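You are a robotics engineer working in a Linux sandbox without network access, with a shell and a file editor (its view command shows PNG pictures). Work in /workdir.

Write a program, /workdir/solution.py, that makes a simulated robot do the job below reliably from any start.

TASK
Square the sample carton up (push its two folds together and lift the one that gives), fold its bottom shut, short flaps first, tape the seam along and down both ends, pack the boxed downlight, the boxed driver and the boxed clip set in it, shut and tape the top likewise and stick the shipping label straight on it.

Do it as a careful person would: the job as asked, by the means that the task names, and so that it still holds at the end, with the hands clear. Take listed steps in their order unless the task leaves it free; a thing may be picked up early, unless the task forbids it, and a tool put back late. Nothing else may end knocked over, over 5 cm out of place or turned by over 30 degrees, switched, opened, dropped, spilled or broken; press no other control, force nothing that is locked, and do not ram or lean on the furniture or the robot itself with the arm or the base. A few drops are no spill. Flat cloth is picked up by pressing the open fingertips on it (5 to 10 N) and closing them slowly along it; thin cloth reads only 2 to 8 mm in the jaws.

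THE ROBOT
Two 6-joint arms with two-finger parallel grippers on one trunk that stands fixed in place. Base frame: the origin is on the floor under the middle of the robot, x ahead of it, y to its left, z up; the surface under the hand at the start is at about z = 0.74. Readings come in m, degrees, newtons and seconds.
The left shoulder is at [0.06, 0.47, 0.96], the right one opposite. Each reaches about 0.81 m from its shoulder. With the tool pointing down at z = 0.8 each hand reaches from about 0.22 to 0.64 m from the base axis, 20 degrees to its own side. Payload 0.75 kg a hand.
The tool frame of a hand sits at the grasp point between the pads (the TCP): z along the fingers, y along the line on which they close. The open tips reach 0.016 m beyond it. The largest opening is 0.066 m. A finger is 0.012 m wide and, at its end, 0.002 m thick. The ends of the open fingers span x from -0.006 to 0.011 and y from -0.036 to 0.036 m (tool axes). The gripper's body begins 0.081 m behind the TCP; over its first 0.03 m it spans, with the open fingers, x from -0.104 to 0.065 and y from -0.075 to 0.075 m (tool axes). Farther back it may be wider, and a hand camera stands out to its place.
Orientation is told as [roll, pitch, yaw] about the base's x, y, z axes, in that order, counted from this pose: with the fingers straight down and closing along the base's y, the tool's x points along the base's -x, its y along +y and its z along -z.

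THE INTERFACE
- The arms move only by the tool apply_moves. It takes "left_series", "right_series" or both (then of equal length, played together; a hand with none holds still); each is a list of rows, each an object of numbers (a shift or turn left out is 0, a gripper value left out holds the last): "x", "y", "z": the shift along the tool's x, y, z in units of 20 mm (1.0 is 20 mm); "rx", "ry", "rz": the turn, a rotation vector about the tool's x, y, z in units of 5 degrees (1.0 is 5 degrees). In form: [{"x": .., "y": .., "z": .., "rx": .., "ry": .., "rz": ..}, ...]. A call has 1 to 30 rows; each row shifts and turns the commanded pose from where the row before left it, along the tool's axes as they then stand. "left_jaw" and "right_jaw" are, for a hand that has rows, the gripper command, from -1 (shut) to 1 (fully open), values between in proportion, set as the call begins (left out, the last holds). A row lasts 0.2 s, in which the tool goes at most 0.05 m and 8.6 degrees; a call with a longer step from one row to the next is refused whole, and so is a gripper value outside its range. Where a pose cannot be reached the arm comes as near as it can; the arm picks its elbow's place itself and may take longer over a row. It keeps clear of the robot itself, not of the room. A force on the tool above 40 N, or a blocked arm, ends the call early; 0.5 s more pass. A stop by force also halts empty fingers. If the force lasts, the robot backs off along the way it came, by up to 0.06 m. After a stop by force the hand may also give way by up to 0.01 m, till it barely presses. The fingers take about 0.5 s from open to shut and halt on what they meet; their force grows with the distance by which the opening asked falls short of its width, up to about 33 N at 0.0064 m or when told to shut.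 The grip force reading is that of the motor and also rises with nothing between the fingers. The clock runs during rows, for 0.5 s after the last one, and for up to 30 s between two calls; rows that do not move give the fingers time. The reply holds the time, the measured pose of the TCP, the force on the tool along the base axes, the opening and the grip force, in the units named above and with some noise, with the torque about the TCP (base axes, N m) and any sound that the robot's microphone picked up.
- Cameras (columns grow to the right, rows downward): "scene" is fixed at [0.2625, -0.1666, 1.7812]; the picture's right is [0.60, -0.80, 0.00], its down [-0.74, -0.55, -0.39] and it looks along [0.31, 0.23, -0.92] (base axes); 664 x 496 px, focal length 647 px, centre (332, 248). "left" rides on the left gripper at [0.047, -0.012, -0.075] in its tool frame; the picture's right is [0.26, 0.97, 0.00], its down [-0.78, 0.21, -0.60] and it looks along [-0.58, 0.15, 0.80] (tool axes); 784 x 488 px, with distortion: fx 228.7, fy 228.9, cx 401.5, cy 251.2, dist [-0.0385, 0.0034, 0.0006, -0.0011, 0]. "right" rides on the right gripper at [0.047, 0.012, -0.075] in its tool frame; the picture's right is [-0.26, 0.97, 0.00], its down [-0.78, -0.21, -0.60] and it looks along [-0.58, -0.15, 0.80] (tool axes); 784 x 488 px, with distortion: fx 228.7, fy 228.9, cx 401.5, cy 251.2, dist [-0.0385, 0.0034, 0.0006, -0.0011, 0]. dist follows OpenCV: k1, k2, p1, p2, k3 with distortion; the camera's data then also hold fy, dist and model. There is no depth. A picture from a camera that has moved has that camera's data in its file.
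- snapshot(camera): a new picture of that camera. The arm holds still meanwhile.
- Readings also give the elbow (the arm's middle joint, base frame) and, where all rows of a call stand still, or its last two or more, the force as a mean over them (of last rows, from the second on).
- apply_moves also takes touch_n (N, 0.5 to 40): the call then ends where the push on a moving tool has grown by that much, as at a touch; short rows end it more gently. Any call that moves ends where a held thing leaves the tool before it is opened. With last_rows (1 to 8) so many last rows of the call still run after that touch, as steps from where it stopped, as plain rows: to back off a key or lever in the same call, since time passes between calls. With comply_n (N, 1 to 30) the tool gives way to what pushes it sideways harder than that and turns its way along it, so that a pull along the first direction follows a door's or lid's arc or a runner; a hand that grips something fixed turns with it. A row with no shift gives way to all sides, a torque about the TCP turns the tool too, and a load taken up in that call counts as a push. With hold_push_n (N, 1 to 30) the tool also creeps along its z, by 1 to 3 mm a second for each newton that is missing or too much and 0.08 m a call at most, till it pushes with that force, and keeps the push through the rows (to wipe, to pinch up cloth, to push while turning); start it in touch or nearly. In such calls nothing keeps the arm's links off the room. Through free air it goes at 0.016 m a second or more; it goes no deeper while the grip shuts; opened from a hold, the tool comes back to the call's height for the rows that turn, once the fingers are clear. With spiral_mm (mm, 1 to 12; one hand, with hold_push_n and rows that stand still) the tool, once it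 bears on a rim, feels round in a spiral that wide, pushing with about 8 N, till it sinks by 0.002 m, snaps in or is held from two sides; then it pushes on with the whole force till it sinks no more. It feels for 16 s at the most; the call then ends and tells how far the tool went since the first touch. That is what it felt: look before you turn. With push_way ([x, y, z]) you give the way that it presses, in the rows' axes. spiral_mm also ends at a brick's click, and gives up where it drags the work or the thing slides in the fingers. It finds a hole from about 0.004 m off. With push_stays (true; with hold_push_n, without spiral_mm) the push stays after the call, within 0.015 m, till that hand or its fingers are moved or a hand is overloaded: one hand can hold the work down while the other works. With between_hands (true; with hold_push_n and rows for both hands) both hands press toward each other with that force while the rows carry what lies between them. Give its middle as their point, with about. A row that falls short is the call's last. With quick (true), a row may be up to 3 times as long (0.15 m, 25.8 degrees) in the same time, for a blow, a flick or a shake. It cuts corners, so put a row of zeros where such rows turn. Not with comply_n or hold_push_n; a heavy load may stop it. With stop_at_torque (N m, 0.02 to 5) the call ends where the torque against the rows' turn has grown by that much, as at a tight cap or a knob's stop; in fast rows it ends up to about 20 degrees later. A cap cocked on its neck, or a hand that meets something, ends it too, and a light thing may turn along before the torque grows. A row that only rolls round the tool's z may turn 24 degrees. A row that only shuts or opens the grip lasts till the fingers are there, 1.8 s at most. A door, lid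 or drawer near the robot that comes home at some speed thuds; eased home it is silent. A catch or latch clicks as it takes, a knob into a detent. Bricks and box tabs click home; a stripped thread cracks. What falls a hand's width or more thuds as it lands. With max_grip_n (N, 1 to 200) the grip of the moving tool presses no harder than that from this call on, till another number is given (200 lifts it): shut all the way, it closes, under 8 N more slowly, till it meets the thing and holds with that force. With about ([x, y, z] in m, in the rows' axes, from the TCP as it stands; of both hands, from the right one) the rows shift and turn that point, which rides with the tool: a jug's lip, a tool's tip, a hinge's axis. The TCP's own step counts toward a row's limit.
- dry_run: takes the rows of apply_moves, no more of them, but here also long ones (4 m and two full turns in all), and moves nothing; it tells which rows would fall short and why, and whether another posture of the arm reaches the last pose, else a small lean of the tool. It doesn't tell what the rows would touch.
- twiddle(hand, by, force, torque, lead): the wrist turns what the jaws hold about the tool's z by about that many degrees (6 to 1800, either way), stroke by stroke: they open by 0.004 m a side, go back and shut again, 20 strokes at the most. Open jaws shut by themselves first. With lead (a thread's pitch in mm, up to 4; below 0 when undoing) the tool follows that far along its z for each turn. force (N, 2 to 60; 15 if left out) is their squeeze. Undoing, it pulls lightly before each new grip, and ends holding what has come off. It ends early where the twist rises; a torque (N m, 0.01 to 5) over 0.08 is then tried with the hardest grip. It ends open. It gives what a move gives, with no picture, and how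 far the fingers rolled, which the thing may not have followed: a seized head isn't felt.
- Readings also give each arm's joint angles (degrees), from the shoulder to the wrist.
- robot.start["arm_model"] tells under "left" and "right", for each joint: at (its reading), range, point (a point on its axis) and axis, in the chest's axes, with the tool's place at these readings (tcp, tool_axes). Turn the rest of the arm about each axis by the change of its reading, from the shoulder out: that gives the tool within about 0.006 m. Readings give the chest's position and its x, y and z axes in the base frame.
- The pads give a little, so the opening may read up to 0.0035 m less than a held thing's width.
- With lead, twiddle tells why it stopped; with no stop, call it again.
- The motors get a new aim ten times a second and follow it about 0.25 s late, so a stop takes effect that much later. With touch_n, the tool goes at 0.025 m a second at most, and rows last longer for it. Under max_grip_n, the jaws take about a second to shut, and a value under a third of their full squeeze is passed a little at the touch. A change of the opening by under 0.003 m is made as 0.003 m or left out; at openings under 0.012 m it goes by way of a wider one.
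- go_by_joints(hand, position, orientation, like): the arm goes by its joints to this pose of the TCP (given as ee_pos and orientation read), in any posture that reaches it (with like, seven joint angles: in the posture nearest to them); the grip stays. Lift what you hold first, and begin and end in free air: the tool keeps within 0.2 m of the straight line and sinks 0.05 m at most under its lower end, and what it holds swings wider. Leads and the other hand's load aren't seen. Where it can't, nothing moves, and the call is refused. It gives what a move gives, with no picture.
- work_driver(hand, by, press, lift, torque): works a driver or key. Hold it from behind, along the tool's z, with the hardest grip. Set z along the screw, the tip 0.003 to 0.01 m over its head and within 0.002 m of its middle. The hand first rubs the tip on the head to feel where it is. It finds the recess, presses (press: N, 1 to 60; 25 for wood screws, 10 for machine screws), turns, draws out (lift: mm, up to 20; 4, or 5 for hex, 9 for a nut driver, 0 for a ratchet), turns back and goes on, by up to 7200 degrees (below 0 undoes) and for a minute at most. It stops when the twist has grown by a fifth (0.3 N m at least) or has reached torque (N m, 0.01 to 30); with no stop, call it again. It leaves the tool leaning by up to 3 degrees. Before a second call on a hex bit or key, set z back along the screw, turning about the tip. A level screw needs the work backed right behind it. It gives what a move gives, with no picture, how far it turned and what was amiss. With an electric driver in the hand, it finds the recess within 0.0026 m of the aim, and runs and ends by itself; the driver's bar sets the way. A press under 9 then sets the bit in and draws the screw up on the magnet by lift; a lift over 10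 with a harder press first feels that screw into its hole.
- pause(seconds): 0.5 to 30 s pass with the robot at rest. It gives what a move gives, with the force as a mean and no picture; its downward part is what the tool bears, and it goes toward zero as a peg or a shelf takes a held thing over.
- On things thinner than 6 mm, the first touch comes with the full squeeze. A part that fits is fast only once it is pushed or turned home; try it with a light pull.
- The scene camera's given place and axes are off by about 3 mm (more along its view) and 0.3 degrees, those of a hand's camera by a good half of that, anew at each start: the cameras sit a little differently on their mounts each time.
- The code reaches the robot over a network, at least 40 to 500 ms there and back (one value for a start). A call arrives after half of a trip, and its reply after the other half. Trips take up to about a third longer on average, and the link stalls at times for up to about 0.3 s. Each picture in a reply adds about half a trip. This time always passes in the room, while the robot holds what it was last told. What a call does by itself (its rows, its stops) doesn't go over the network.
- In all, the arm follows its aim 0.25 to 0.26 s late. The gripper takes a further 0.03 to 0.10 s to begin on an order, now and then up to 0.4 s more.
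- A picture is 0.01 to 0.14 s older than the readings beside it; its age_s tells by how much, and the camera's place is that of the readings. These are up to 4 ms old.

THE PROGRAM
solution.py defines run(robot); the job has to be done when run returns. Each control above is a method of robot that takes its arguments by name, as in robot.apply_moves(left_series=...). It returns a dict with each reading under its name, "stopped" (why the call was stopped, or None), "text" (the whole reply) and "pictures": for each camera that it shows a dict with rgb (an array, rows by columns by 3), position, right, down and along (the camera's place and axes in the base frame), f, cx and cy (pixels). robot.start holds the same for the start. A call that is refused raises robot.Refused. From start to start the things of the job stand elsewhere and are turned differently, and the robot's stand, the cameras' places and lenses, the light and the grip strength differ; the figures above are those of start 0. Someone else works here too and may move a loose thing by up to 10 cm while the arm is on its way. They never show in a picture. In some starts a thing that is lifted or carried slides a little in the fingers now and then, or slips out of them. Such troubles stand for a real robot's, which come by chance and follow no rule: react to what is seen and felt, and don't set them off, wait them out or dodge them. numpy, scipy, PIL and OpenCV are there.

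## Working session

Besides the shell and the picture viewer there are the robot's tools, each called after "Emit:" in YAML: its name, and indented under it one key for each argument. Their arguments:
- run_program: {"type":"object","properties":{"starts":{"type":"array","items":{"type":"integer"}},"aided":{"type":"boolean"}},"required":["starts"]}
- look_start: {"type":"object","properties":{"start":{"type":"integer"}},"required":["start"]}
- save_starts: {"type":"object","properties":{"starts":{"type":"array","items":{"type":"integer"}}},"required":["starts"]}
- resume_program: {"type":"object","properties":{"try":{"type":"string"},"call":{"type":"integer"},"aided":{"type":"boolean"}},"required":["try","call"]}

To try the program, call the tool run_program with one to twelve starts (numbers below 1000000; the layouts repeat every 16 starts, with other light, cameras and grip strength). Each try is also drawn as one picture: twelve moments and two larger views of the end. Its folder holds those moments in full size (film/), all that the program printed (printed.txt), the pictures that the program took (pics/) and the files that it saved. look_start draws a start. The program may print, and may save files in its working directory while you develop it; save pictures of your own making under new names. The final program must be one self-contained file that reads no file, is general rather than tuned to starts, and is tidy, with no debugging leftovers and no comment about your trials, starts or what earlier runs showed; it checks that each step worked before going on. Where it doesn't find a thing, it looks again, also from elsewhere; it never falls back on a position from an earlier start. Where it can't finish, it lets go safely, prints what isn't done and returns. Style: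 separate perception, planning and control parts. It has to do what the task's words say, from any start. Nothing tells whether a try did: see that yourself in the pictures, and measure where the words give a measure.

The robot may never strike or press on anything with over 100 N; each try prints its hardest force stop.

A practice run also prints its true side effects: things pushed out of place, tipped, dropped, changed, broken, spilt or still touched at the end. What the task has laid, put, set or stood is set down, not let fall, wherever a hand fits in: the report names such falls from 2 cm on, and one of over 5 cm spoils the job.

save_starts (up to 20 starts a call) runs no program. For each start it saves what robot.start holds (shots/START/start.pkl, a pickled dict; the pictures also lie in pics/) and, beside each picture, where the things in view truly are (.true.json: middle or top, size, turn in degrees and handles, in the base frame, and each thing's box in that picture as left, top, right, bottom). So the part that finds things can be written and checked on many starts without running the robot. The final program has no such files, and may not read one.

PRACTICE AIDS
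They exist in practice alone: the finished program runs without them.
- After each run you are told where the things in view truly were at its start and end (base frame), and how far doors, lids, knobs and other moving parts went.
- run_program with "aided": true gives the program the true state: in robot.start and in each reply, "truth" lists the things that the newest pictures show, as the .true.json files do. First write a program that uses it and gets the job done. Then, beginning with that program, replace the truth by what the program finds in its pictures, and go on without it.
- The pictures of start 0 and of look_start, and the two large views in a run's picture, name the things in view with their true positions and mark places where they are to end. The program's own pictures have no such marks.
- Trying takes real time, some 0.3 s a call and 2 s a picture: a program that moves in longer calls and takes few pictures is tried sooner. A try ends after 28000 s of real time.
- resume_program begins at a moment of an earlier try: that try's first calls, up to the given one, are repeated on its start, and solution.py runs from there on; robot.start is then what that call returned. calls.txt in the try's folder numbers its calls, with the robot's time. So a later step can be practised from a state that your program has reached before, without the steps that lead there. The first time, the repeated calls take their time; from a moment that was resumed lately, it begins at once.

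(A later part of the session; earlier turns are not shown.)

```bash
cd /workdir; cat dev/src/42_plan_room.py dev/src/48_plan_packing.py dev/harness.py; cat solution.py
```

```text
# ======================================================================================
# Planning: room on the table, and grips on the boxes
# ======================================================================================

OPEN_HAND = hand_solids(WIDEST).skin(0.015)
SLAB = Solids([block([-0.2, -0.7, 0.0], [0.17, 0.7, 0.835])])


@dataclass
class Scene:
    """What is known of the table and of the things beside the carton."""
    front: float
    left: float
    leaflet: Frame
    label: Frame
    gun: Frame
    boxes: dict

    def fixtures(self):
        return SLAB + LEAFLET.placed(self.leaflet) + (FEEDER + LABEL).placed(self.label)

    def obstacles(self, but=None):
        solids = self.fixtures() if but == "gun" else self.fixtures() + GUN_BULK.placed(self.gun)
        for name, box in self.boxes.items():
            if name != but:
                solids = solids + box.solids()
        return solids


def choose_work_place(scene):
    """Where both arms can work on the upright carton, clear of the table's edge and of the feeder."""
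    x = max(0.385, scene.front + 0.13)
    feeder = (FEEDER + LABEL).placed(scene.label)
    for y in np.arange(-0.04, 0.021, 0.01):
        if feeder.distance(np.array([[x, y, TABLE + 0.07]]) - 0.15 * level(SEAM))[0] > 0.04:
            break
    return np.array([x, y])


def choose_flat_place(scene, work):
    """Where the flat carton is to lie, with room for a hand between its right fold and the tape gun."""
    gun = GUN_BULK.placed(scene.gun)
    for y in np.arange(-0.09, 0.1, 0.01):
        place = np.array([work[0], y, 90.0])
        skin = flat_carton(*place).solids().skin(0.04)
        fold = np.array([[work[0], y - (LENGTH + WIDTH) / 2, TABLE + 0.03]])
        if gun.distance(fold)[0] > 0.065 and (gun + scene.fixtures()).distance(skin).min() > 0.015:
            break
    return place


def plan_slide(scene, start, goal):
    """Places (x, y, yaw) by way of which the flat carton slides to its goal and touches the least."""
    obstacles, body = scene.obstacles(), flat_carton(0, 0, 0).solids().skin(0.04)

    def course(aside, turned):
        via = np.r_[(start[:2] + goal[:2]) / 2 + aside, start[2] + turned * (goal[2] - start[2])]
        return [a + (b - a) * share for a, b in ((start, via), (via, goal)) for share in np.linspace(0.2, 1, 5)]

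    def merit(choice):
        room = [obstacles.distance(standing(*p[:2], 0, p[2]).at(body)).min() for p in course(*choice)]
        return np.minimum(room, 0.015).sum() - 0.02 * norm(choice[0]) - 0.001 * abs(choice[1] - 0.5)

    asides = [np.array(aside) for aside in itertools.product((0, -0.03), (0, 0.03, 0.06))]
    return course(*max(itertools.product(asides, (0.5, 0.0, 1.0)), key=merit))


def choose_packing_place(scene):
    """Where the left hand reaches all of the open carton's floor."""
    return np.array([max(0.36, scene.front + 0.09), 0.03])


def work_zone(scene, flat_places):
    """The space low over the table that the carton and the left hand need."""
    work, packing = choose_work_place(scene), choose_packing_place(scene)
    blocks = disc(*work, 0.19, TABLE, TABLE + 0.1)
    blocks += [(np.r_[place[:2], TABLE], turn(Z, place[2]), [0.215, 0.145, 0.1]) for place in flat_places]
    for (x, y), wide, far in ((packing, 0.15, 0.13), (packing, 0.04, 0.26), (flat_places[-1][:2], 0.05, 0.35)):
        blocks.append(block([x - wide, y, TABLE], [x + wide, y + far, TABLE + 0.1]))
    blocks.append((np.r_[work, TABLE] + 0.15 * level(SEAM - 90), turn(Z, SEAM - 90), [0.15, 0.045, 0.1]))
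    return Solids(blocks)


def box_grip(size, back, pitch=0.0, roll=0.0, skew=0.0, along=0.0):
    """A frame for the fingertips in a box's own frame. The hand leans toward +x by the pitch."""
    axes = turn(Z, skew) @ turn(X, roll) @ turn(Y, pitch) @ turn(Z, 180 * back) @ DOWN
    height = max(size[2] - 0.024, 0.005 + WIDEST / 2 * abs(sin(roll)) + 0.007 * abs(sin(pitch)))
    centred = -math.tan(math.radians(roll)) * (height - size[2] * 0.65)
    return Frame([along * size[0] - 0.008 * sin(pitch), centred, height - size[2] / 2], axes)


def grip_choices(size):
    """Grips on a box that leave the open fingers some room, the plainest first."""
    choices = itertools.product((False, True), (0, 15, -15, 30, -30, 42, -42), (0, 10, -10, 20, -20),
                                (0, 12, -12, 24, -24), (0, 0.15, -0.15, 0.3, -0.3))
    for back, pitch, roll, skew, along in sorted(choices, key=lambda c: np.abs(c[1:]) @ [1, 3, 2, 150]):
        span = (size[1] * cos(roll) + 0.014 * abs(sin(skew))) / cos(skew) + (size[2] - 0.01) * abs(sin(roll))
        if span < WIDEST - 0.004:
            yield box_grip(size, back, pitch, roll, skew, along)


def hover_over(tips):
    return tips.shifted(0.035 * Z - 0.05 * tips.axes[:, 2])


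def within_reach(hand, tips, margin=3.0):
    """Whether the hand can put its fingertips there with its wrist bent the usual way."""
    solutions = joint_solutions(hand, tips @ FINGERTIP.inverse())
    return bool(solutions) and joint_margin(solutions[0]) > margin and solutions[0][4] > 10


def can_work_at(hand, tips, obstacles):
    """Whether the open hand can come down to these fingertips without touching anything else."""
    if not (within_reach(hand, tips) and within_reach(hand, hover_over(tips))):
        return False
    skin = (tips @ FINGERTIP.inverse()).at(OPEN_HAND)
    return skin[:, 2].min() > TABLE + 0.001 and obstacles.distance(skin).min() > 0.005


def is_handy(box, obstacles):
    """Whether the left hand can take the box from straight above."""
    return any(can_work_at("left", box.frame @ box_grip(box.size, back), obstacles) for back in (False, True))


def storage_places(scene, name, zone):
    """Handy places for a box outside the work zone with room for fingers beside it, the nearest first."""
    box, obstacles = scene.boxes[name], scene.obstacles(but=name)
    spots = itertools.product(np.arange(0.24, 0.62, 0.02), np.arange(0.22, 0.47, 0.02), (0, 150, 120, 90, 30))
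    for x, y, yaw in sorted(spots, key=lambda s: norm(box.frame.origin[:2] - s[:2]) + 0.0005 * abs(wrap(s[2], 180))):
        spot = lying_box(box.size, x, y, box.frame.yaw + wrap(yaw - box.frame.yaw, 180))
        skin = spot.solids().skin(0.03)
        if (skin[:, 0].min() > scene.front + 0.015 and skin[:, 1].max() < scene.left - 0.012
                and zone.distance(skin).min() > 0.008 and obstacles.distance(skin).min() > 0.03
                and is_handy(spot, obstacles)):
            yield spot


def plan_transfer(hand, box, spots, obstacles):
    """A grip with which the hand can take the box, and the first of the spots where it can then set it."""
    grips = (grip for grip in grip_choices(box.size) if can_work_at(hand, box.frame @ grip, obstacles))
    grips = list(itertools.islice(grips, 6))
    for spot in itertools.islice(spots, 40) if grips else ():
        for grip in grips:
            end = spot.frame @ aligned(grip)
            if can_work_at(hand, end, obstacles) and can_carry(hand, [hover_over(box.frame @ grip), hover_over(end)]):
                return grip, spot
    return None


def aligned(grip):
    """A grip as it is once the jaws have closed and have turned the box square to themselves."""
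    across = grip.axes[:, 1] * math.copysign(1, grip.axes[1, 1])
    return Frame(grip.origin * [1, 0, 1], spin(np.degrees(cross(across, Y))) @ grip.axes)


def plan_drawing_in(box, obstacles):
    """For a box too far off to grip: one finger of the open left hand on its top, and where to draw it."""
    toward = unit((shoulder("left") - box.frame.origin) * [1, 1, 0])
    for lean, back in itertools.product((10, 15, 20, 25), (0, 180)):
        axes = turn(Z, bearing(toward) - 90) @ turn(X, -lean) @ turn(Z, back) @ DOWN
        finger = box.frame.at(Z * box.size[2] / 2)
        tips = Frame(finger + WIDEST / 2 * (toward * cos(lean) - Z * sin(lean)), axes, -7 * Z)
        if can_work_at("left", tips, obstacles):
            return tips, 0.07 * toward
    return None


def carrying(hand, start, end):
    """A straight path for the fingertips, on which the hand turns the way round that its joints allow."""
    ends = [joint_solutions(hand, tips @ FINGERTIP.inverse()) for tips in (start, end)]
    if not all(ends):
        return [start, end]
    return [Frame(start.blend(end, share).origin, Posture(hand, ends[0][0] + share * (ends[1][0] - ends[0][0])).tcp.axes)
            for share in np.linspace(0, 1, 5)]


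def can_carry(hand, path):
    """Whether the fingertips can follow a path without running a joint into its stop."""
    path = [tips @ FINGERTIP.inverse() for tips in path]
    try:
        trace(hand, joint_solutions(hand, path[0])[0], densify([path], 0.05, 12)[0], 3.0)
    except OutOfReach:
        return False
    return True


# ======================================================================================
# Planning: packing. The hand is nearly as wide as the carton, so it leans to keep its body in the middle.
# ======================================================================================

BERTHS = {"downlight": (0.0, -0.036, -20), "driver": (-0.045, 0.02, 9), "clip set": (0.063, 0.022, 10)}


def carton_floor(carton):
    return standing(*carton.frame.origin[:2], TABLE + 2 * BOARD, wrap(carton.frame.yaw, 180))


def berth(carton, name, turned=0):
    """The frame of a box as it is set down on the carton's floor, tilted with the hand."""
    x, y, tilt = BERTHS[name]
    _, width, height = BOX_SIZES[name]
    return carton_floor(carton) @ Frame([x, y, (width * abs(sin(tilt)) + height * cos(tilt)) / 2],
                                        turn(X, tilt) @ turn(Z, turned))


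def over_carton(tips):
    return tips.shifted(Z * (TABLE + 0.235 - tips.origin[2]))


def plan_way_in(carton, tips):
    """From over the rim down to fingertips near the floor. The hand's body passes the flaps in the middle."""
    floor = carton_floor(carton)
    aside = floor.axes[:, 1] * floor.local(tips.at([0, 0, -0.105]))[1]
    high = over_carton(tips.shifted(-aside))
    return [high.turned(turn(floor.axes[:, 0], -10 * (tips.axes[:, 2] @ floor.axes[:, 1] > 0))),
            tips.shifted(0.125 * Z - aside), tips.shifted(0.055 * Z), tips]


def plan_packing(box, name, carton, obstacles):
    """The grip on a box, and its turn in the carton, that leave the left hand the most room in there."""
    floor, skin = carton_floor(carton), hand_solids(box.size[1] + 0.008).skin(0.015)

    def room(choice):
        body = floor.local((berth(carton, name, choice[1]) @ choice[0] @ FINGERTIP.inverse()).at(skin))
        return min(LENGTH / 2 - np.abs(body[body[:, 2] < 0.195, 0]).max(), 0.016)

    choices = [(box_grip(box.size, back, pitch, along=along), turned)
               for along in (0, 0.12, -0.12) for pitch in (0, 7, -7, 14, -14, 21, -21, 28, -28)
               for back in (False, True) for turned in (0, 180)]
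    for grip, turned in sorted(choices, key=lambda choice: -round(room(choice), 3)):
        start, way_in = box.frame @ grip, plan_way_in(carton, berth(carton, name, turned) @ grip)
        if (room((grip, turned)) > 0.009 and can_work_at("left", start, obstacles) and can_carry(
                "left", [hover_over(start)] + carrying("left", over_carton(hover_over(start)), way_in[0]) + way_in)):
            return grip, turned
    return None


def plan_shoving(carton, tips):
    """After the downlight is set down at these fingertips: the shut ones come down beside it, and push it
    to the wall, which makes room for the other boxes."""
    floor = carton_floor(carton)
    tips = floor.inverse() @ tips
    return [floor @ Frame([tips.origin[0], y, z], turn(X, tilt - BERTHS["downlight"][2]) @ tips.axes)
            for y, z, tilt in ((-0.02, 0.07, -12), (0.014, 0.06, 5), (0.014, 0.012, 5), (-0.026, 0.012, -16),
                               (-0.015, 0.014, -10))]
"""Development harness: logs, truth, and job state at step boundaries (for resume_program)."""
import sys,os,pickle,glob,time,traceback,builtins
sys.path.insert(0,'/workdir/dev')
import numpy as np, prog, cmodel
from prog import *
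np.set_printoptions(suppress=True,linewidth=220,precision=1)
class Robot:
    def __init__(s,robot,dev): s._r,s._d=robot,dev; s.start=robot.start; s.Refused=robot.Refused
    def __getattr__(s,n):
        f=getattr(s._r,n); d=s._d
        def call(**k):
            d.calls+=1
            try: r=f(**k)
            except s.Refused as e: d.log('REFUSED',n,str(e)[:300]); raise
            d.last=r
            if 'time_s' in r: d.time=r['time_s']
            if r.get('truth') and r.get('pictures'): d.merge(r['truth'])
            if r.get('heard'): d.log('HEARD',r['heard'])
            if r.get('stopped'): d.log('STOPPED',r['stopped'][:300])
            odd=[l for l in r['text'].split('\n') if not any(w in l.split(':')[0] for w in ('time_s','ee_pos','orientation','force','torque','opening','joint','elbow','chest','heard','stopped'))]
            if odd and n!='snapshot': d.log('TEXT',n,' | '.join(odd)[:400])
            return r
        return call
class Dev:
    def __init__(s): s.calls=0; s.time=0; s.ang={}; s.known={}; s.cp=None; s.views=[]; s.moves=[]; s.gauge=np.zeros(3)
    def log(s,*a):
        with open('log.txt','a') as f: builtins.print('%d/%.0f'%(s.calls,s.time),*a,file=f)
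    def merge(s,truth):
        old=s.known.get('sample carton'); s.known.update({t['name']:t for t in truth}); cp=cmodel.cpose(truth,s.ang); new=s.known.get('sample carton')
        if cp is None and s.cp and old and new is not old: cp=(np.array(new['centre']),turn(Z,new.get('yaw',0)-old.get('yaw',0))@s.cp[1],-1)
        s.cp=cp or s.cp
    def saw(s,rig,view):
        s.views.append(dict(call=s.calls,camera=view.camera,truth=s.last.get('truth'),ang=dict(s.ang),cp=s.cp,arms={h:(a.joints,a.opening) for h,a in rig.arms.items()}))
        view.call=s.calls
        if view.camera in HANDS: a=rig.arms[view.camera]; s.moves.append((a.hand,a.led,a.joints,a.heading,a.planned,norm(a.push)+norm(a.twist)+a.weight,-s.calls,np.r_[a.force,a.torque]))
    def moved(s,rig,arms,settle):
        for a in arms: s.moves.append((a.hand,a.led,a.joints,a.heading,a.planned,norm(a.push)+norm(a.twist)+a.weight,s.calls,np.r_[a.force,a.torque]))
    def true_carton(s):
        """middle, axes (length, width, toward top)"""
        o,R,_=s.cp; th=s.ang.get('th',2); return o+R@np.array([0,-0.085*cos(th),0.00175+0.085*sin(th)]),np.column_stack([R[:,1],R[:,2],R[:,0]])
    def carton(s,job,tag):
        c=getattr(job,'carton',None); t=''
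        if c is not None: t='est %s yaw %.1f th %.0f up %s'%((c.frame.origin*1000).round().astype(int),c.frame.yaw%180,c.corner,c.upper.round().astype(int))
        if s.cp:
            m,A=s.true_carton(); t+=' | true %s yaw %.1f top %s %s'%((m*1000).round().astype(int),bearing(A[:,0])%180,(A[:,2]*100).round().astype(int),' '.join('%s=%.0f'%kv for kv in sorted(s.ang.items()) if abs(kv[1])>1.5))
        s.log('C',tag,t)
    def peek(s,job,tag,*keys,cam='scene',hands=True):
        """an extra picture, only to log the truth"""
        job.rig.look(cam); s.carton(job,tag) if not keys else s.things(tag,*keys)
        if hands: s.hands(job)
    def hands(s,job,tag=''):
        s.log('   ',tag,*['%s %s miss %s F %s op %.0f q %s |'%(h[0],(a.pose.origin*1000).round().astype(int),(a.aim.offset_to(a.pose)*[1e3,1e3,1e3,1,1,1]).round().astype(int),a.force.round().astype(int),a.opening*1000,a.joints.round().astype(int)) for h,a in job.rig.arms.items() if norm(a.planned-PARKED)>5])
    def springs(s,a):
        P=Posture(a.hand,a.joints); t=-P.jacobian(P.tcp.origin).T@np.r_[a.force,a.torque]; d=a.led-a.joints-a.springs(a.joints,ZERO,ZERO)
        s.log('   K',a.hand[0],'F',a.force,'tau',t,'dq',d,'K',(t/np.radians(d)).round())
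    def gun(s,job,tag,cams=('scene',)):
        """true roller and true in-hand turn against what the program believes, in the carton's frame"""
        for c in cams: job.rig.look(c)
        a=job.right; t=s.known['red tape gun']; G=a.pose@Frame(-ROLLER); c=np.array(t['centre']); d=unit(np.array(t['handles'][0])-c); w=np.degrees(cross(unit(G.axes@[-0.094,-0.017,0]),d))
        R=spin(w)@G.axes; m,A=s.true_carton(); F=standing(*m,job.carton.frame.yaw+wrap(bearing(A[:,0])-job.carton.frame.yaw,180)); E=job.carton.frame
        s.log('G',tag,'true',(1000*(F.local(c+R@ROLLER)-LID*Z)).round().astype(int),'est',(1000*(E.local(a.pose.origin)-LID*Z)).round().astype(int),'aim',(1000*(E.local(a.aim.origin)-LID*Z)).round().astype(int),'turn',w@G.axes,'F',(a.force@E.axes).round().astype(int),'tw %.2f op %.1f'%(a.torque@a.tcp.axes[:,2],a.opening*1000),'box',(m*1000).round().astype(int),'%.0f'%F.yaw,'q',a.joints.round().astype(int))
    def things(s,tag,*keys):
        s.log('T',tag,*['%s %s yaw %s tilt %s'%(n,(np.array(t.get('centre',t.get('top')))*1000).round().astype(int),t.get('yaw'),t.get('tilt')) for n,t in s.known.items() if any(k in n for k in keys)])
    def key(s,r): return np.r_[r['time_s'],r['left_ee_pos'],r['right_ee_pos']]
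    def mark(s,job,index,name):
        job.rig.call('pause',seconds=0.5); robot=job.rig.robot; job.rig.robot=None
        pickle.dump((job,index,{k:v for k,v in s.__dict__.items() if k not in('last','views','moves')}),open('/workdir/dev/state/%s.pkl'%'_'.join('%.4f'%v for v in s.key(s.last)),'wb'))
        job.rig.robot=robot; s.log('=== MARK before',name)
    def resume(s,start):
        best=None
        for f in sorted(glob.glob('/workdir/dev/state/*.pkl'),key=os.path.getmtime):
            d=np.abs(np.array([float(v) for v in os.path.basename(f)[:-4].split('_')])-s.key(start)); e=d[0]/1.0+d[1:].max()/0.002
            if d[0]<5 and (best is None or e<=best[0]+0.02): best=(e,f)
        job,index,d=pickle.load(open(best[1],'rb')); s.__dict__.update(d); s.log('RESUMED %.2f'%best[0]); return job,index
def run(robot,until=None,extra=None,skip=False):
    dev=prog.DEV=Dev(); t0=time.time(); wrapped=Robot(robot,dev)
    if robot.start.get('truth'): dev.merge(robot.start['truth'])
    if robot.start['time_s']>0: job,index=dev.resume(robot.start); job.rig.robot=wrapped
    else: job,index=Job(wrapped),0
    first=index
    try:
        while not skip and index<len(job.steps()):
            step=job.steps()[index]
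            if step.__name__==until: break
            step(); index+=1
            dev.mark(job,index,job.steps()[index].__name__ if index<len(job.steps()) else 'end')
        if extra: extra(job,dev,lambda name:dev.mark(job,index,name))
    except Exception: dev.log('EXC',''.join(traceback.format_exc().splitlines(True)[-9:]))
    job.rig.robot=None
    pickle.dump(dict(job=job,views=dev.views,moves=dev.moves),open('dev.pkl','wb'))
    dev.log('END real %.0f s'%(time.time()-t0))
import sys; sys.path.insert(0,'/workdir/dev')
import harness
from prog import *
def f(job,dev,mark):
    rig=job.rig; G=job.carton.frame@Frame([0.018,0.042,LID],turn(Z,180)); dev.log('goal',G.origin*1000,G.yaw)
    def P(h,pitch=14,back=0): return G@Frame([-0.019+0.0135*min(h/0.043,1)**2,0,h],turn(Y,pitch))@Frame([-0.026,0,0],axes_along(X,Y))@Frame(-back*Z)
    def rep(n): dev.peek(job,n,'shipping'); rig.look('right')
    def dab(x,force=0,up=0): return Frame(G.at([x,0,0.002+up]),G.axes@leaning(130,32,0),-force*Z)
    dev.log(job.right.spare([P(0.09),P(0.06),P(0.004)]),job.left.best_spare([dab(0.04,0,0.08),dab(0.04),dab(-0.045)]))
    rig.move(right=[P(0.09)]); rig.move(right=[P(0.06)],settle=True); rep('60')
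    for h in (0.04,0.025,0.012,0.004):
        rig.move(right=[P(h)],speed=0.02); rep(str(h))
    mark('laid')
    job.approach('left',[dab(0.04,0,0.08),dab(0.04),dab(-0.045)],0.04)
    rig.move(left=[dab(0.04,0,0.015)],settle=True); dev.log(rig.press(-Z,left=dab(0.04,7))); rep('dab')
    rig.move(left=[dab(0.04,0,0.01),dab(0.005,0,0.01),dab(0.005,7)],speed=0.04); rep('dab2')
    rig.grip('right',0.012); rep('open')
    rig.move(right=[P(0.004,back=0.03)],speed=0.02); rep('out'); mark('out')
def run(robot): harness.run(robot,extra=f,skip=True)
```

```bash
cd /workdir; cat dev/src/30_perception.py
```

```text
# ======================================================================================
# Perception: pictures, colours and outlines
# ======================================================================================

@dataclass(frozen=True)
class Colour:
    """A colour as log(R/G) and log(G/B), counted from the table's, which cancels light and cast."""
    chroma: tuple
    stray: float
    strongest: float = 3.5
    dimmest: float = 0.28
    on_dark: bool = False
    stickers: bool = False


CARD = Colour((0.16, 0.19), 0.06)
WHITE = Colour((-0.033, -0.072), 0.045, strongest=2.8, dimmest=0.45)
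PAPER = Colour((-0.045, -0.10), 0.05, strongest=2.0, dimmest=0.8, on_dark=True)
BLUE = Colour((-0.42, -0.5), 0.14, dimmest=0.15, stickers=True)
YELLOW = Colour((0.12, 1.05), 0.17, stickers=True)
RED = Colour((0.7, -0.03), 0.13, dimmest=0.2)
HUB = replace(RED, on_dark=True)
GLOSSY_RED = Colour((0.15, -0.12), 0.3, strongest=9.0, dimmest=0.22, on_dark=True)
TAPE = Colour((0.36, 0.46), 0.1, dimmest=0.2)

# The top view of the table, on which pictures are laid out.
CELL = 0.004
PLAN_X, PLAN_Y = np.arange(0.12, 0.88, CELL), np.arange(-0.66, 0.58, CELL)
GRID = np.dstack(np.meshgrid(PLAN_X, PLAN_Y, indexing="ij"))


class View:
    """One picture, with its colours, the place of its camera, and each arm's joints and opening."""

    def __init__(self, camera, picture, arms):
        self.camera, self.arms = camera, arms
        axes = Rotation.from_matrix(np.column_stack([picture[k] for k in ("right", "down", "along")])).as_matrix()
        self.given = self.frame = Frame(picture["position"], axes)
        self.focal = np.array([picture["f"], picture.get("fy", picture["f"])])
        self.centre = np.array([picture["cx"], picture["cy"]]) - 0.5
        self.distortion = np.array(picture.get("dist", [0.0] * 5), float)
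        soft = cv2.GaussianBlur(np.asarray(picture["rgb"], np.float32)[..., :3], (0, 0), 0.7) + 4
        self.light, self.chroma = soft.mean(2), -np.diff(np.log(soft), axis=2)
        self.tint, self.level, self.bias = np.zeros(2), 160.0, 0.0
        self.clear = np.ones(self.light.shape, np.uint8)
        self.rgb = np.asarray(picture["rgb"])[..., :3]  #dev

    def project(self, points, frame=None):
        p = (frame or self.frame).local(np.atleast_2d(points))
        x, y = (p[:, :2] / np.maximum(p[:, 2:], 0.4 * np.linalg.norm(p, axis=1)[:, None])).T
        k1, k2, p1, p2, k3 = self.distortion
        r = x * x + y * y
        s = 1 + r * (k1 + r * (k2 + r * k3))
        bent = [x * s + 2 * p1 * x * y + p2 * (r + 2 * x * x), y * s + p1 * (r + 2 * y * y) + 2 * p2 * x * y]
        return np.column_stack(bent) * self.focal + self.centre

    def rays(self, pixels):
        straight = cv2.undistortPoints(((pixels - self.centre) / self.focal)[:, None], np.eye(3), self.distortion)
        return np.insert(straight[:, 0], 2, 1.0, axis=1) @ self.frame.axes.T

    def sees(self, points, border=3):
        p, at = self.frame.local(np.atleast_2d(points)), self.project(points)
        inside = (at > border) & (at < np.array(self.light.shape[::-1]) - 1 - border)
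        return (p[:, 2] > 0.42 * np.linalg.norm(p, axis=1)) & inside.all(1)

    def hide(self, solids):
        """Marks the pixels that these solids cover as telling nothing."""
        self.clear[:] = 1
        for part in solids.blocks():
            skin = Solids([part]).skin(0.03)
            ahead = self.frame.local(skin)[:, 2] > 0.003
            if ahead.sum() >= 3:
                cv2.fillConvexPoly(self.clear, cv2.convexHull(self.project(skin[ahead]).astype(np.int32)), 0)

    def shows(self, point):
        return bool(self.sees(point)[0] and self.clear[tuple(self.project(point)[0, ::-1].astype(int))])

    def plan(self, image, height):
        """The image laid out on the table's top view at a height; zero where it shows nothing."""
        points = np.insert(GRID, 2, height, axis=2).reshape(-1, 3)
        at = np.where(self.sees(points)[:, None], self.project(points), -9).astype(np.float32)
        return cv2.remap(image.astype(np.float32), at.reshape(len(PLAN_X), -1, 2), None, cv2.INTER_LINEAR)

    def guess_tint(self):
        """The table's colour, found as the one that stands beside the carton's in the picture."""
        light, chroma = self.plan(self.light, TABLE), self.plan(self.chroma, TABLE)
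        chroma = chroma[light > 70]
        bins = np.arange(-0.205, 0.6, 0.01)
        counts = cv2.GaussianBlur(np.histogram2d(*chroma.T, bins=[bins, bins])[0], (0, 0), 1.5)
        da, db = (round(c / 0.01) for c in CARD.chroma)
        both = counts[:-da, :-db] * counts[da:, db:]
        tint = bins[list(np.unravel_index(both.argmax(), both.shape))] + 0.005
        card = chroma[(np.abs(chroma - tint - CARD.chroma) < 0.05).all(1)]
        return np.median(card, 0) - CARD.chroma if len(card) > 300 else np.full(2, np.nan)

    def set_tint(self, tint):
        self.tint = tint
        table = self.light[self.bare_table()]
        if len(table) > 2000:
            self.level = float(np.percentile(table, 60))

    def bare_table(self):
        return (np.abs(self.chroma - self.tint) < [0.045, 0.055]).all(2) & (self.light > 75)

    def layer(self, colour):
        """For each pixel, how much it has of the colour, and how sure that is: the robot is dark."""
        a, b = np.moveaxis(self.chroma - self.tint.astype(np.float32), 2, 0)
        ca, cb = colour.chroma
        size = math.hypot(ca, cb)
        along, across = (ca * a + cb * b) / size ** 2, (cb * a - ca * b) / size
        light = self.light / self.level
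        share = (np.clip(along, 0, 1) * np.clip(2 - np.abs(across) / colour.stray / (0.7 + 0.3 * np.abs(along)), 0, 1)
                 * np.clip(2 * (colour.strongest - along) + 1, 0, 1) * np.clip((light - colour.dimmest) / 0.1 + 1, 0, 1))
        if colour.stickers:
            around = cv2.morphologyEx((share > 0.6).astype(np.uint8), cv2.MORPH_CLOSE, np.ones((3, 3), np.uint8))
            outlines = cv2.findContours(around, cv2.RETR_EXTERNAL, cv2.CHAIN_APPROX_SIMPLE)[0]
            around = cv2.drawContours(around, [cv2.convexHull(outline) for outline in outlines], -1, 1, -1)
            share = np.maximum(share, cv2.erode(around, np.ones((3, 3), np.uint8)))
        sure = np.maximum(np.clip((light - max(colour.dimmest, 0.42)) / 0.1 + 0.5, 0, 1), share > 0.8)
        return share, self.clear * (np.ones_like(sure) if colour.on_dark else sure)


class Edges:
    """Where a colour really ends in a view, near samples of the outline that some solids would have."""
    FLANK = 4

    def __init__(self, view, layer, solids, reach, screen=None):
        eye, focal = view.frame.origin, view.focal[0]
        which, local, outward = solids.outline(eye, 6 / focal, 1.5 / focal)
        rays = solids.points(which, local) - eye
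        keep = view.sees(eye + rays)
        if screen is not None:
            keep &= screen.hits(eye, rays) > 0.995
        which, local, outward, rays = which[keep], local[keep], outward[keep], rays[keep]
        at = view.project(eye + rays)
        normal = (view.project(eye + rays + 1e-4 * np.cross(outward, rays)) - at)[:, ::-1] * [1, -1]
        normal *= np.sign(((view.project(eye + rays + 1e-4 * outward) - at) * normal).sum(1))[:, None]
        normal /= np.linalg.norm(normal, axis=1)[:, None] + 1e-12
        found, good, plain = self.scan(layer, at, normal, reach)
        self.view, self.expected = view, int((plain | good).sum())
        self.which, self.local, self.normal = which[good], local[good], normal[good]
        self.found = (at + found[:, None] * normal)[good]

    def scan(self, layer, at, normal, reach):
        """Along each normal: how far out the step lies, whether it is one, and whether one could show."""
        w = self.FLANK
        steps = np.arange(-reach - w, reach + w + 1)
        line = (at[:, None] + steps[None, :, None] * normal[:, None])[..., ::-1].transpose(2, 0, 1)
        share, sure = (map_coordinates(image, line, order=1) for image in layer)
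        total = np.cumsum(np.pad((2 * share - 1) * sure, ((0, 0), (1, 0))), 1)
        mid = np.arange(w, len(steps) - w)
        score = (total[:, mid] - total[:, mid - w] - total[:, mid + w + 1] + total[:, mid + 1]) / (2 * w)
        best = np.argmax(score - 0.15 * np.abs(steps[mid]) / reach, 1)
        rows, window = np.arange(len(best))[:, None], mid[best][:, None] + np.arange(-w, w + 1)
        step = share[rows, window]
        high, low = step[:, :2].mean(1)[:, None], step[:, -2:].mean(1)[:, None]
        width = np.clip((step[:, 1:-1] - low) / np.maximum(high - low, 0.1), -0.2, 1.2).sum(1)
        good = (score[rows[:, 0], best] > 0.5) & (sure[rows, window].min(1) > 0.3)
        return steps[mid[best]] - w + 0.5 + width, good, sure[:, reach:reach + 2 * w + 1].min(1) > 0.5

    def misses(self, solids, frame=None):
        """By how many pixels the outline of the solids lies outside the edges found."""
        at = self.view.project(solids.points(self.which, self.local), frame)
        return ((at - self.found) * self.normal).sum(1) - self.view.bias


def robust_fit(misses, numbers, prior, spread, noise):
    """The numbers near the prior that make most misses small, and how uncertain each of them stays."""
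    for _ in range(2):
        miss = misses(numbers)
        slope = np.column_stack([(misses(numbers + 1e-3 * step) - miss) / 1e-3 for step in np.diag(spread)])
        change = np.zeros(len(numbers))
        for widen in (4, 3, 2, 1.5, 1, 1, 1):
            weight = 0.3 / ((widen * noise) ** 2 + (miss + slope @ change) ** 2)
            normal = slope.T @ (weight[:, None] * slope) + np.eye(len(numbers))
            change = np.linalg.solve(normal, (prior - numbers) / spread - slope.T @ (weight * miss))
        numbers = numbers + change * spread
    return numbers, np.sqrt(np.diag(np.linalg.inv(normal))) * spread


@dataclass
class Fit:
    """A fitted shape: its numbers, their uncertainty, and how much of its outline the pictures bear out."""
    numbers: np.ndarray
    doubt: np.ndarray
    matched: int
    expected: int

    @property
    def share(self):
        return self.matched / max(self.expected, 1)

    @property
    def merit(self):
        return self.matched - 0.5 * (self.expected - self.matched)


def fit_outline(views, colours, shape, prior, spread, reaches=(12, 6, 4), screen=None):
    """Fits the numbers from which shape() makes solids, one set for each colour, to the views."""
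    prior, spread = np.array(prior, float), np.array(spread, float)
    layers = [(view, k, view.layer(colour)) for view in views for k, colour in enumerate(colours)]
    numbers = prior

    def misses(values):
        parts = shape(values)
        return np.concatenate([found.misses(parts[k]) for k, found in edges])

    for reach in reaches:
        solids = shape(numbers)
        screens = [[part for part in solids + [screen] if part is not None and part is not own] for own in solids]
        edges = [(k, Edges(view, layer, solids[k], reach, sum(screens[k][1:], screens[k][0]) if screens[k] else None))
                 for view, k, layer in layers]
        numbers, doubt = robust_fit(misses, numbers, prior, spread, max(0.5, reach / 8))
    matched = int((np.abs(misses(numbers)) < 0.45 * reaches[-1]).sum())
    return Fit(numbers, doubt, matched, sum(found.expected for _, found in edges))


def shadow(solids, eye, height, middle, radius=None):
    """What the solids cover on the top view at a height, seen from the eye, in cells round the middle."""
    corners = np.array(list(itertools.product((-1, 1), repeat=3)))
    cells = []
    for centre, axes, half in solids.blocks():
        rays = centre + (corners * half) @ axes.T - eye
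        spots = eye + rays * ((height - eye[2]) / np.minimum(rays[:, 2:], -0.03))
        cells.append(np.clip((spots - middle)[:, 1::-1] / CELL, -90, 90))
    radius = radius or int(np.abs(cells).max()) + 8
    image = np.zeros((2 * radius + 1, 2 * radius + 1), np.uint8)
    for spots in cells:
        cv2.fillConvexPoly(image, cv2.convexHull(np.rint((spots + radius) * 8).astype(np.int32)), 1, shift=3)
    return image


def peaks(scores, yaws, count):
    """The x, y and yaw of the highest scores on the top view, well apart from each other."""
    places = []
    while len(places) < count and scores.max() > 0:
        k, i, j = np.unravel_index(scores.argmax(), scores.shape)
        places.append(np.array([PLAN_X[i], PLAN_Y[j], yaws[k]]))
        scores[:, np.hypot(*(GRID - places[-1][:2]).T).T < 0.05] = 0
    return places


def cover_score(plan, solids, eye, height, middle):
    """For each cell: how well the solids, moved there from the middle, cover what the plan holds."""
    inside = shadow(solids, eye, height, middle)
    rim = cv2.dilate(inside, np.ones((7, 7), np.uint8)) - inside
    core = cv2.erode(inside, np.ones((9, 9), np.uint8))
    return cv2.filter2D(plan, -1, (inside - 0.7 * core - rim).astype(np.float32), borderType=cv2.BORDER_CONSTANT)


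def evidence(view, colour, height):
    share, sure = view.layer(colour)
    return view.plan((2 * share - 1) * sure, height)


def search_table(views, colours, shape, height, yaws, count):
    """The likeliest places of a low thing, from a top view in which the steepest looks count most."""
    steep = [(1 + ((GRID - view.frame.origin[:2]) ** 2).sum(2) / (view.frame.origin[2] - height) ** 2) ** -3
             * view.plan(view.clear, height) for view in views]
    plans = [(sum(weight * evidence(view, colour, height) for view, weight in zip(views, steep))
              / (sum(steep) + 0.05)).astype(np.float32) for colour in colours]
    scores = [sum(cover_score(plan, solids, 100 * Z, height, ZERO) for plan, solids in zip(plans, shape([0, 0, yaw])))
              for yaw in yaws]
    return peaks(np.array(scores), yaws, count)


def search_near(views, colours, shape, height, yaws, near, within, count=1):
    """The likeliest places of a thing near a given one, from its outline as each camera would see it."""
    middle = np.r_[near[:2], height]
    plans = [(view.frame.origin, k, evidence(view, colour, height)) for view in views for k, colour in enumerate(colours)]
    scores = []
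    for yaw in yaws:
        parts = shape([*near[:2], yaw])
        scores.append(sum(cover_score(plan, parts[k], eye, height, middle) for eye, k, plan in plans))
    scores = np.array(scores)
    scores[:, np.hypot(*(GRID - near[:2]).T).T > within] = 0
    return peaks(scores, yaws, count)


# ======================================================================================
# Perception: where the hands and the cameras truly are
# ======================================================================================

class Calibration:
    """Each arm's joint offsets, foot and camera mount, the scene camera's error, and the cameras' colours."""
    ARM_SPREAD = [2, 0.6, 0.6, 3, 2, 4] + [0.003] * 3 + [0.0016] * 3 + [0.18] * 3
    SCENE_SPREAD = [0.004] * 3 + [0.3] * 3
    SPREAD = np.array(ARM_SPREAD * 2 + SCENE_SPREAD + [0.5] * 3)
    CAMERAS = HANDS + ("scene",)

    def __init__(self, numbers=None):
        self.numbers = np.zeros(len(self.SPREAD)) if numbers is None else numbers
        self.tints = {}

    def of_arm(self, hand):
        """Joint offsets, shift of the foot, error of the camera's mount."""
        first = HANDS.index(hand) * len(self.ARM_SPREAD)
        return np.split(self.numbers[first:first + len(self.ARM_SPREAD)], [6, 9])

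    def true_tcp(self, hand, joints):
        offsets, foot, _ = self.of_arm(hand)
        return Posture(hand, joints + offsets).tcp.shifted(foot)

    def camera_frame(self, view):
        if view.camera == "scene":
            return view.given.nudged(self.numbers[-9:-3])
        joints = view.arms[view.camera][0]
        mount = Posture(view.camera, joints).tcp.inverse() @ view.given
        return self.true_tcp(view.camera, joints) @ mount.nudged(self.of_arm(view.camera)[2])

    def edge_bias(self, view):
        return self.numbers[-3:][self.CAMERAS.index(view.camera)]

    def correct(self, view):
        view.frame, view.bias = self.camera_frame(view), self.edge_bias(view)
        left, right = (arm_solids(hand, joints + self.of_arm(hand)[0], opening).placed(Frame(self.of_arm(hand)[1]))
                       for hand, (joints, opening) in view.arms.items())
        view.hide(left + right)
        view.set_tint(self.tints[view.camera] if view.camera in self.tints else view.guess_tint())
        return view

    def learn_tints(self, views):
        for camera in {view.camera for view in views}:
            self.tints[camera] = np.nanmedian([view.guess_tint() for view in views if view.camera == camera], 0)


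def aim_camera(view, solids):
    """Moves a view's camera till the solids of card fit its picture; gives the edges that it then finds."""
    layer, start, change = view.layer(CARD), view.frame, np.zeros(6)
    for reach in (40, 25, 12, 6, 4):
        view.frame = start.nudged(change)
        edges = Edges(view, layer, solids, reach)
        change, _ = robust_fit(lambda c: edges.misses(solids, start.nudged(c)), change, np.zeros(6),
                               np.array([0.01] * 3 + [3.0] * 3), max(0.5, reach / 8))
    return edges


def calibrate(calibration, views, place):
    """Fits the calibration and the flat carton's x, y and yaw together, to views of that carton.

    Gives the carton's place and, for each view, the share of the outline that then fits.
    """
    def misses(values):
        trial, solids = Calibration(values[3:]), flat_carton(*values[:3]).solids()
        return np.concatenate([found.misses(solids, trial.camera_frame(found.view)) + found.view.bias
                               - trial.edge_bias(found.view) for found in edges])

    calibration.learn_tints(views)
    prior, spread = np.r_[place, np.zeros(len(Calibration.SPREAD))], np.r_[0.02, 0.02, 3.0, Calibration.SPREAD]
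    numbers = np.r_[place, calibration.numbers]
    edges = [aim_camera(calibration.correct(view), flat_carton(*place).solids()) for view in views]
    for noise, reach in ((3.0, 8), (0.8, 4), (0.4, 4)):
        numbers, _ = robust_fit(misses, numbers, prior, spread, noise)
        calibration.numbers, solids = numbers[3:], flat_carton(*numbers[:3]).solids()
        edges = [Edges(calibration.correct(view), view.layer(CARD), solids, reach) for view in views]
    return numbers[:3], [(np.abs(found.misses(solids)) < 1.5).sum() / max(found.expected, 30) for found in edges]


# ======================================================================================
# Perception: the things
# ======================================================================================

BOX_COLOURS = {"downlight": WHITE, "driver": BLUE, "clip set": YELLOW}
GUN_COLOURS = [RED, HUB, HUB, TAPE]


def nearest_views(views, point, count=7):
    return sorted((view for view in views if view.sees(point)[0]),
                  key=lambda view: norm(view.frame.origin - point) + 1.0 * (not view.shows(point)))[:count]


def fit_place(views, colours, shape, height, place):
    """The fit of x, y and yaw from a rough place, or None where the pictures do not bear it out."""
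    views = nearest_views(views, np.r_[place[:2], height])
    fit = views and fit_outline(views, colours, shape, place, [0.012, 0.012, 6])
    return fit if fit and fit.share > 0.65 and fit.matched >= 15 and fit.doubt[:2].max() < 0.003 else None


def locate(views, colours, shapes, height, yaws, near=None):
    """Finds a thing on the table, near a place or anywhere. It may lie in several ways, each with its shape.

    Gives the number of the way and the thing's x, y and yaw, or None.
    """
    def guesses(shape):
        for spot in search_table(views, colours, shape, height, yaws, 5) if near is None else [near]:
            yield spot
            close = nearest_views(views, np.r_[spot[:2], height], 3)
            yield from close and search_near(close, colours, shape, height, yaws, spot, 0.06 if near is None else 0.14)

    found = []
    for way, shape in enumerate(shapes):
        for guess in guesses(shape):
            fit = fit_place(views, colours, shape, height, guess)
            if fit:
                DEV.fit = fit if not found or fit.share > max(found)[0] else DEV.fit  #dev
                found.append((fit.share, way, tuple(fit.numbers)))
                if fit.share > 0.85:
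                    return way, fit.numbers
    return (max(found)[1], np.array(max(found)[2])) if found else None


def find_flat_carton(views, near=None):
    """The flat carton's x, y and yaw, or None."""
    found = locate(views, [CARD], [lambda v: [flat_carton(*v).solids()]], TABLE, np.arange(30, 151, 4), near)
    return found and found[1]


def find_box(views, name, near=None, floor=TABLE):
    """The named box where it lies, on a broad or on a narrow side, or None."""
    length, wide, high = BOX_SIZES[name]
    sizes = [(length, wide, high), (length, high, wide)]
    shapes = [lambda v, size=size: [lying_box(size, *v, floor).solids()] for size in sizes]
    found = locate(views, [BOX_COLOURS[name]], shapes, floor + 0.8 * high, np.arange(0, 180, 9), near)
    return found and lying_box(sizes[found[0]], *found[1], floor)


def gun_parts(frame):
    return [part.placed(frame) for part in [GUN_HANDLE, *GUN_HUBS, GUN_ROLL]]


def find_gun(views, near=None):
    """The frame of the tape gun where it lies on the table, on either side, or None."""
    shapes = [lambda v, over=over: gun_parts(lying_gun(*v, over)) for over in (False, True)]
    found = locate(views, GUN_COLOURS, shapes, TABLE + 0.045, np.arange(-180, 180, 8), near)
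    return found and lying_gun(*found[1], found[0])


def find_label(views):
    """The frame of the label on its feeder, or None. It is the white patch with the dark feeder round it."""
    height, yaws = TABLE + FEEDER_HEIGHT, np.arange(-60, 61, 6)
    paper = sum(view.plan(view.layer(PAPER)[0] * view.clear, height) for view in views)
    dark = sum(view.plan((view.light < 0.55 * view.level) * view.clear, height) for view in views)
    scores = []
    for yaw in yaws:
        white, feeder = (shadow(part.placed(standing(0, 0, height, yaw)), 100 * Z, height, ZERO, 32).astype(np.float32)
                         for part in (LABEL, FEEDER))
        scores.append(cv2.filter2D(paper, -1, white) * cv2.filter2D(dark, -1, feeder * (1 - white)))
    for place in peaks(np.array(scores), yaws, 5):
        fit = fit_place(views, [PAPER], lambda v: [LABEL.placed(standing(*v[:2], height, v[2]))], height, place)
        DEV.fit = fit  #dev
        if fit:
            return standing(*fit.numbers[:2], height, fit.numbers[2])
    return None


def find_table(views):
    """The table's front edge (x), its left edge (y), and a frame at the foot of the leaflet that stands on it."""
    votes = np.zeros(GRID.shape[:2])
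    for view in views:
        table = view.bare_table() | (view.layer(CARD)[0] > 0.6)
        votes += view.plan(np.where(table, 1.0, -0.5 * (view.light > 0.5 * view.level) - 0.02) * view.clear, TABLE)
    table = cv2.medianBlur((votes > 0).astype(np.uint8), 5) > 0
    front = PLAN_X[np.argmax(table[:, np.abs(PLAN_Y) < 0.35].mean(1) > 0.5)]
    left = PLAN_Y[::-1][np.argmax(table[np.abs(PLAN_X - 0.48) < 0.18].mean(0)[::-1] > 0.4)]
    yaws, scores = np.arange(-20, 21, 1.5), []
    for yaw in yaws:
        before, behind = (shadow(Solids([block([x, -LEAFLET_HALF, 0], [x + 0.012, LEAFLET_HALF, 0])]).placed(
            standing(0, 0, TABLE, yaw)), 100 * Z, TABLE, ZERO, 56).astype(np.float32) for x in (-0.014, 0.002))
        scores.append(cv2.filter2D(table.astype(np.float32), -1, before / before.sum() - behind / behind.sum()))
    x, y, yaw = peaks(np.array(scores) * (GRID[..., 0] > 0.5), yaws, 1)[0]
    return front, left, standing(x, y, TABLE, yaw)


def fit_carton(views, make, numbers, spread, height, screen=None, within=0.05):
    """Fits a carton that make() builds from numbers, of which the first three are x, y and yaw."""
    def shape(values):
        return [make(*values).solids()]

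    numbers = np.array(numbers, float)
    places = search_near(views, [CARD], lambda place: shape(np.r_[place, numbers[3:]]), height,
                         numbers[2] + np.arange(-20, 21, 4), numbers, within)
    fits = [fit_outline(views, [CARD], shape, np.r_[place, numbers[3:]], [0.012, 0.012, 6] + list(spread),
                        (14, 8, 5, 4), screen) for place in [numbers[:3]] + places]
    return max(fits, key=lambda fit: fit.merit)


def fit_held_gun(close, afar, ideal, hang):
    """How the gun hangs in the jaws, from the hand's view and the scene's, and from how it last hung.

    The jaws let it slide a little and turn about the grip. The rim of the hub gives another first guess.
    """
    def parts(numbers):
        gun = ideal @ hanging(numbers)
        return [part.placed(gun) for part in (GUN_HANDLE, *GUN_HUBS, GUN_TAPE)]

    def rim_misses(numbers):
        gun = ideal @ hanging(numbers)
        eye, ways = gun.local(close.frame.origin), close.rays(rim) @ gun.axes
        spots = eye + ways * (math.copysign(TAPE_HALF, eye[2]) - eye[2]) / ways[:, 2:]
        return np.r_[(np.hypot(*(spots[:, :2] - ROLL).T) - HUB_RADIUS) / 0.001, (numbers - hang) / spread]

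    def refined(guess, reaches):
        return fit_outline([close, afar], [GLOSSY_RED, HUB, HUB, TAPE], parts, guess, spread, reaches)

    close.clear[:] = 1
    spread = np.array([0.005, 0.001, 0.003, 4, 6, 5])
    blobs = cv2.findContours((close.layer(HUB)[0] > 0.5).astype(np.uint8), cv2.RETR_EXTERNAL, cv2.CHAIN_APPROX_NONE)[0]
    rim = max((blob[:, 0] for blob in blobs if blob[:, 0, 1].min() < 3), key=len, default=np.zeros((0, 2)))
    rim = rim[rim.min(1) > 3][::6]
    guesses = [hang, least_squares(rim_misses, hang, x_scale=spread, loss="soft_l1").x] if len(rim) > 15 else [hang]
    fits = [refined(guess, (30, 16, 8, 7)) for guess in guesses]
    if max(fit.share for fit in fits) < 0.55:
        fits += [refined(np.array([out, 0, -0.002, 0, droop, pry]), (30, 16, 8, 7))
                 for (out, droop), pry in itertools.product(((0.0, 0), (0.012, 12)), (-20, -12, -4, 4, 12))]
    fit = refined(max(fits, key=lambda fit: fit.merit).numbers, (12, 8, 7))
    DEV.guesses = [np.r_[f.numbers, f.matched] for f in sorted(fits, key=lambda f: -f.merit)[:3]]  #dev
    return fit
```

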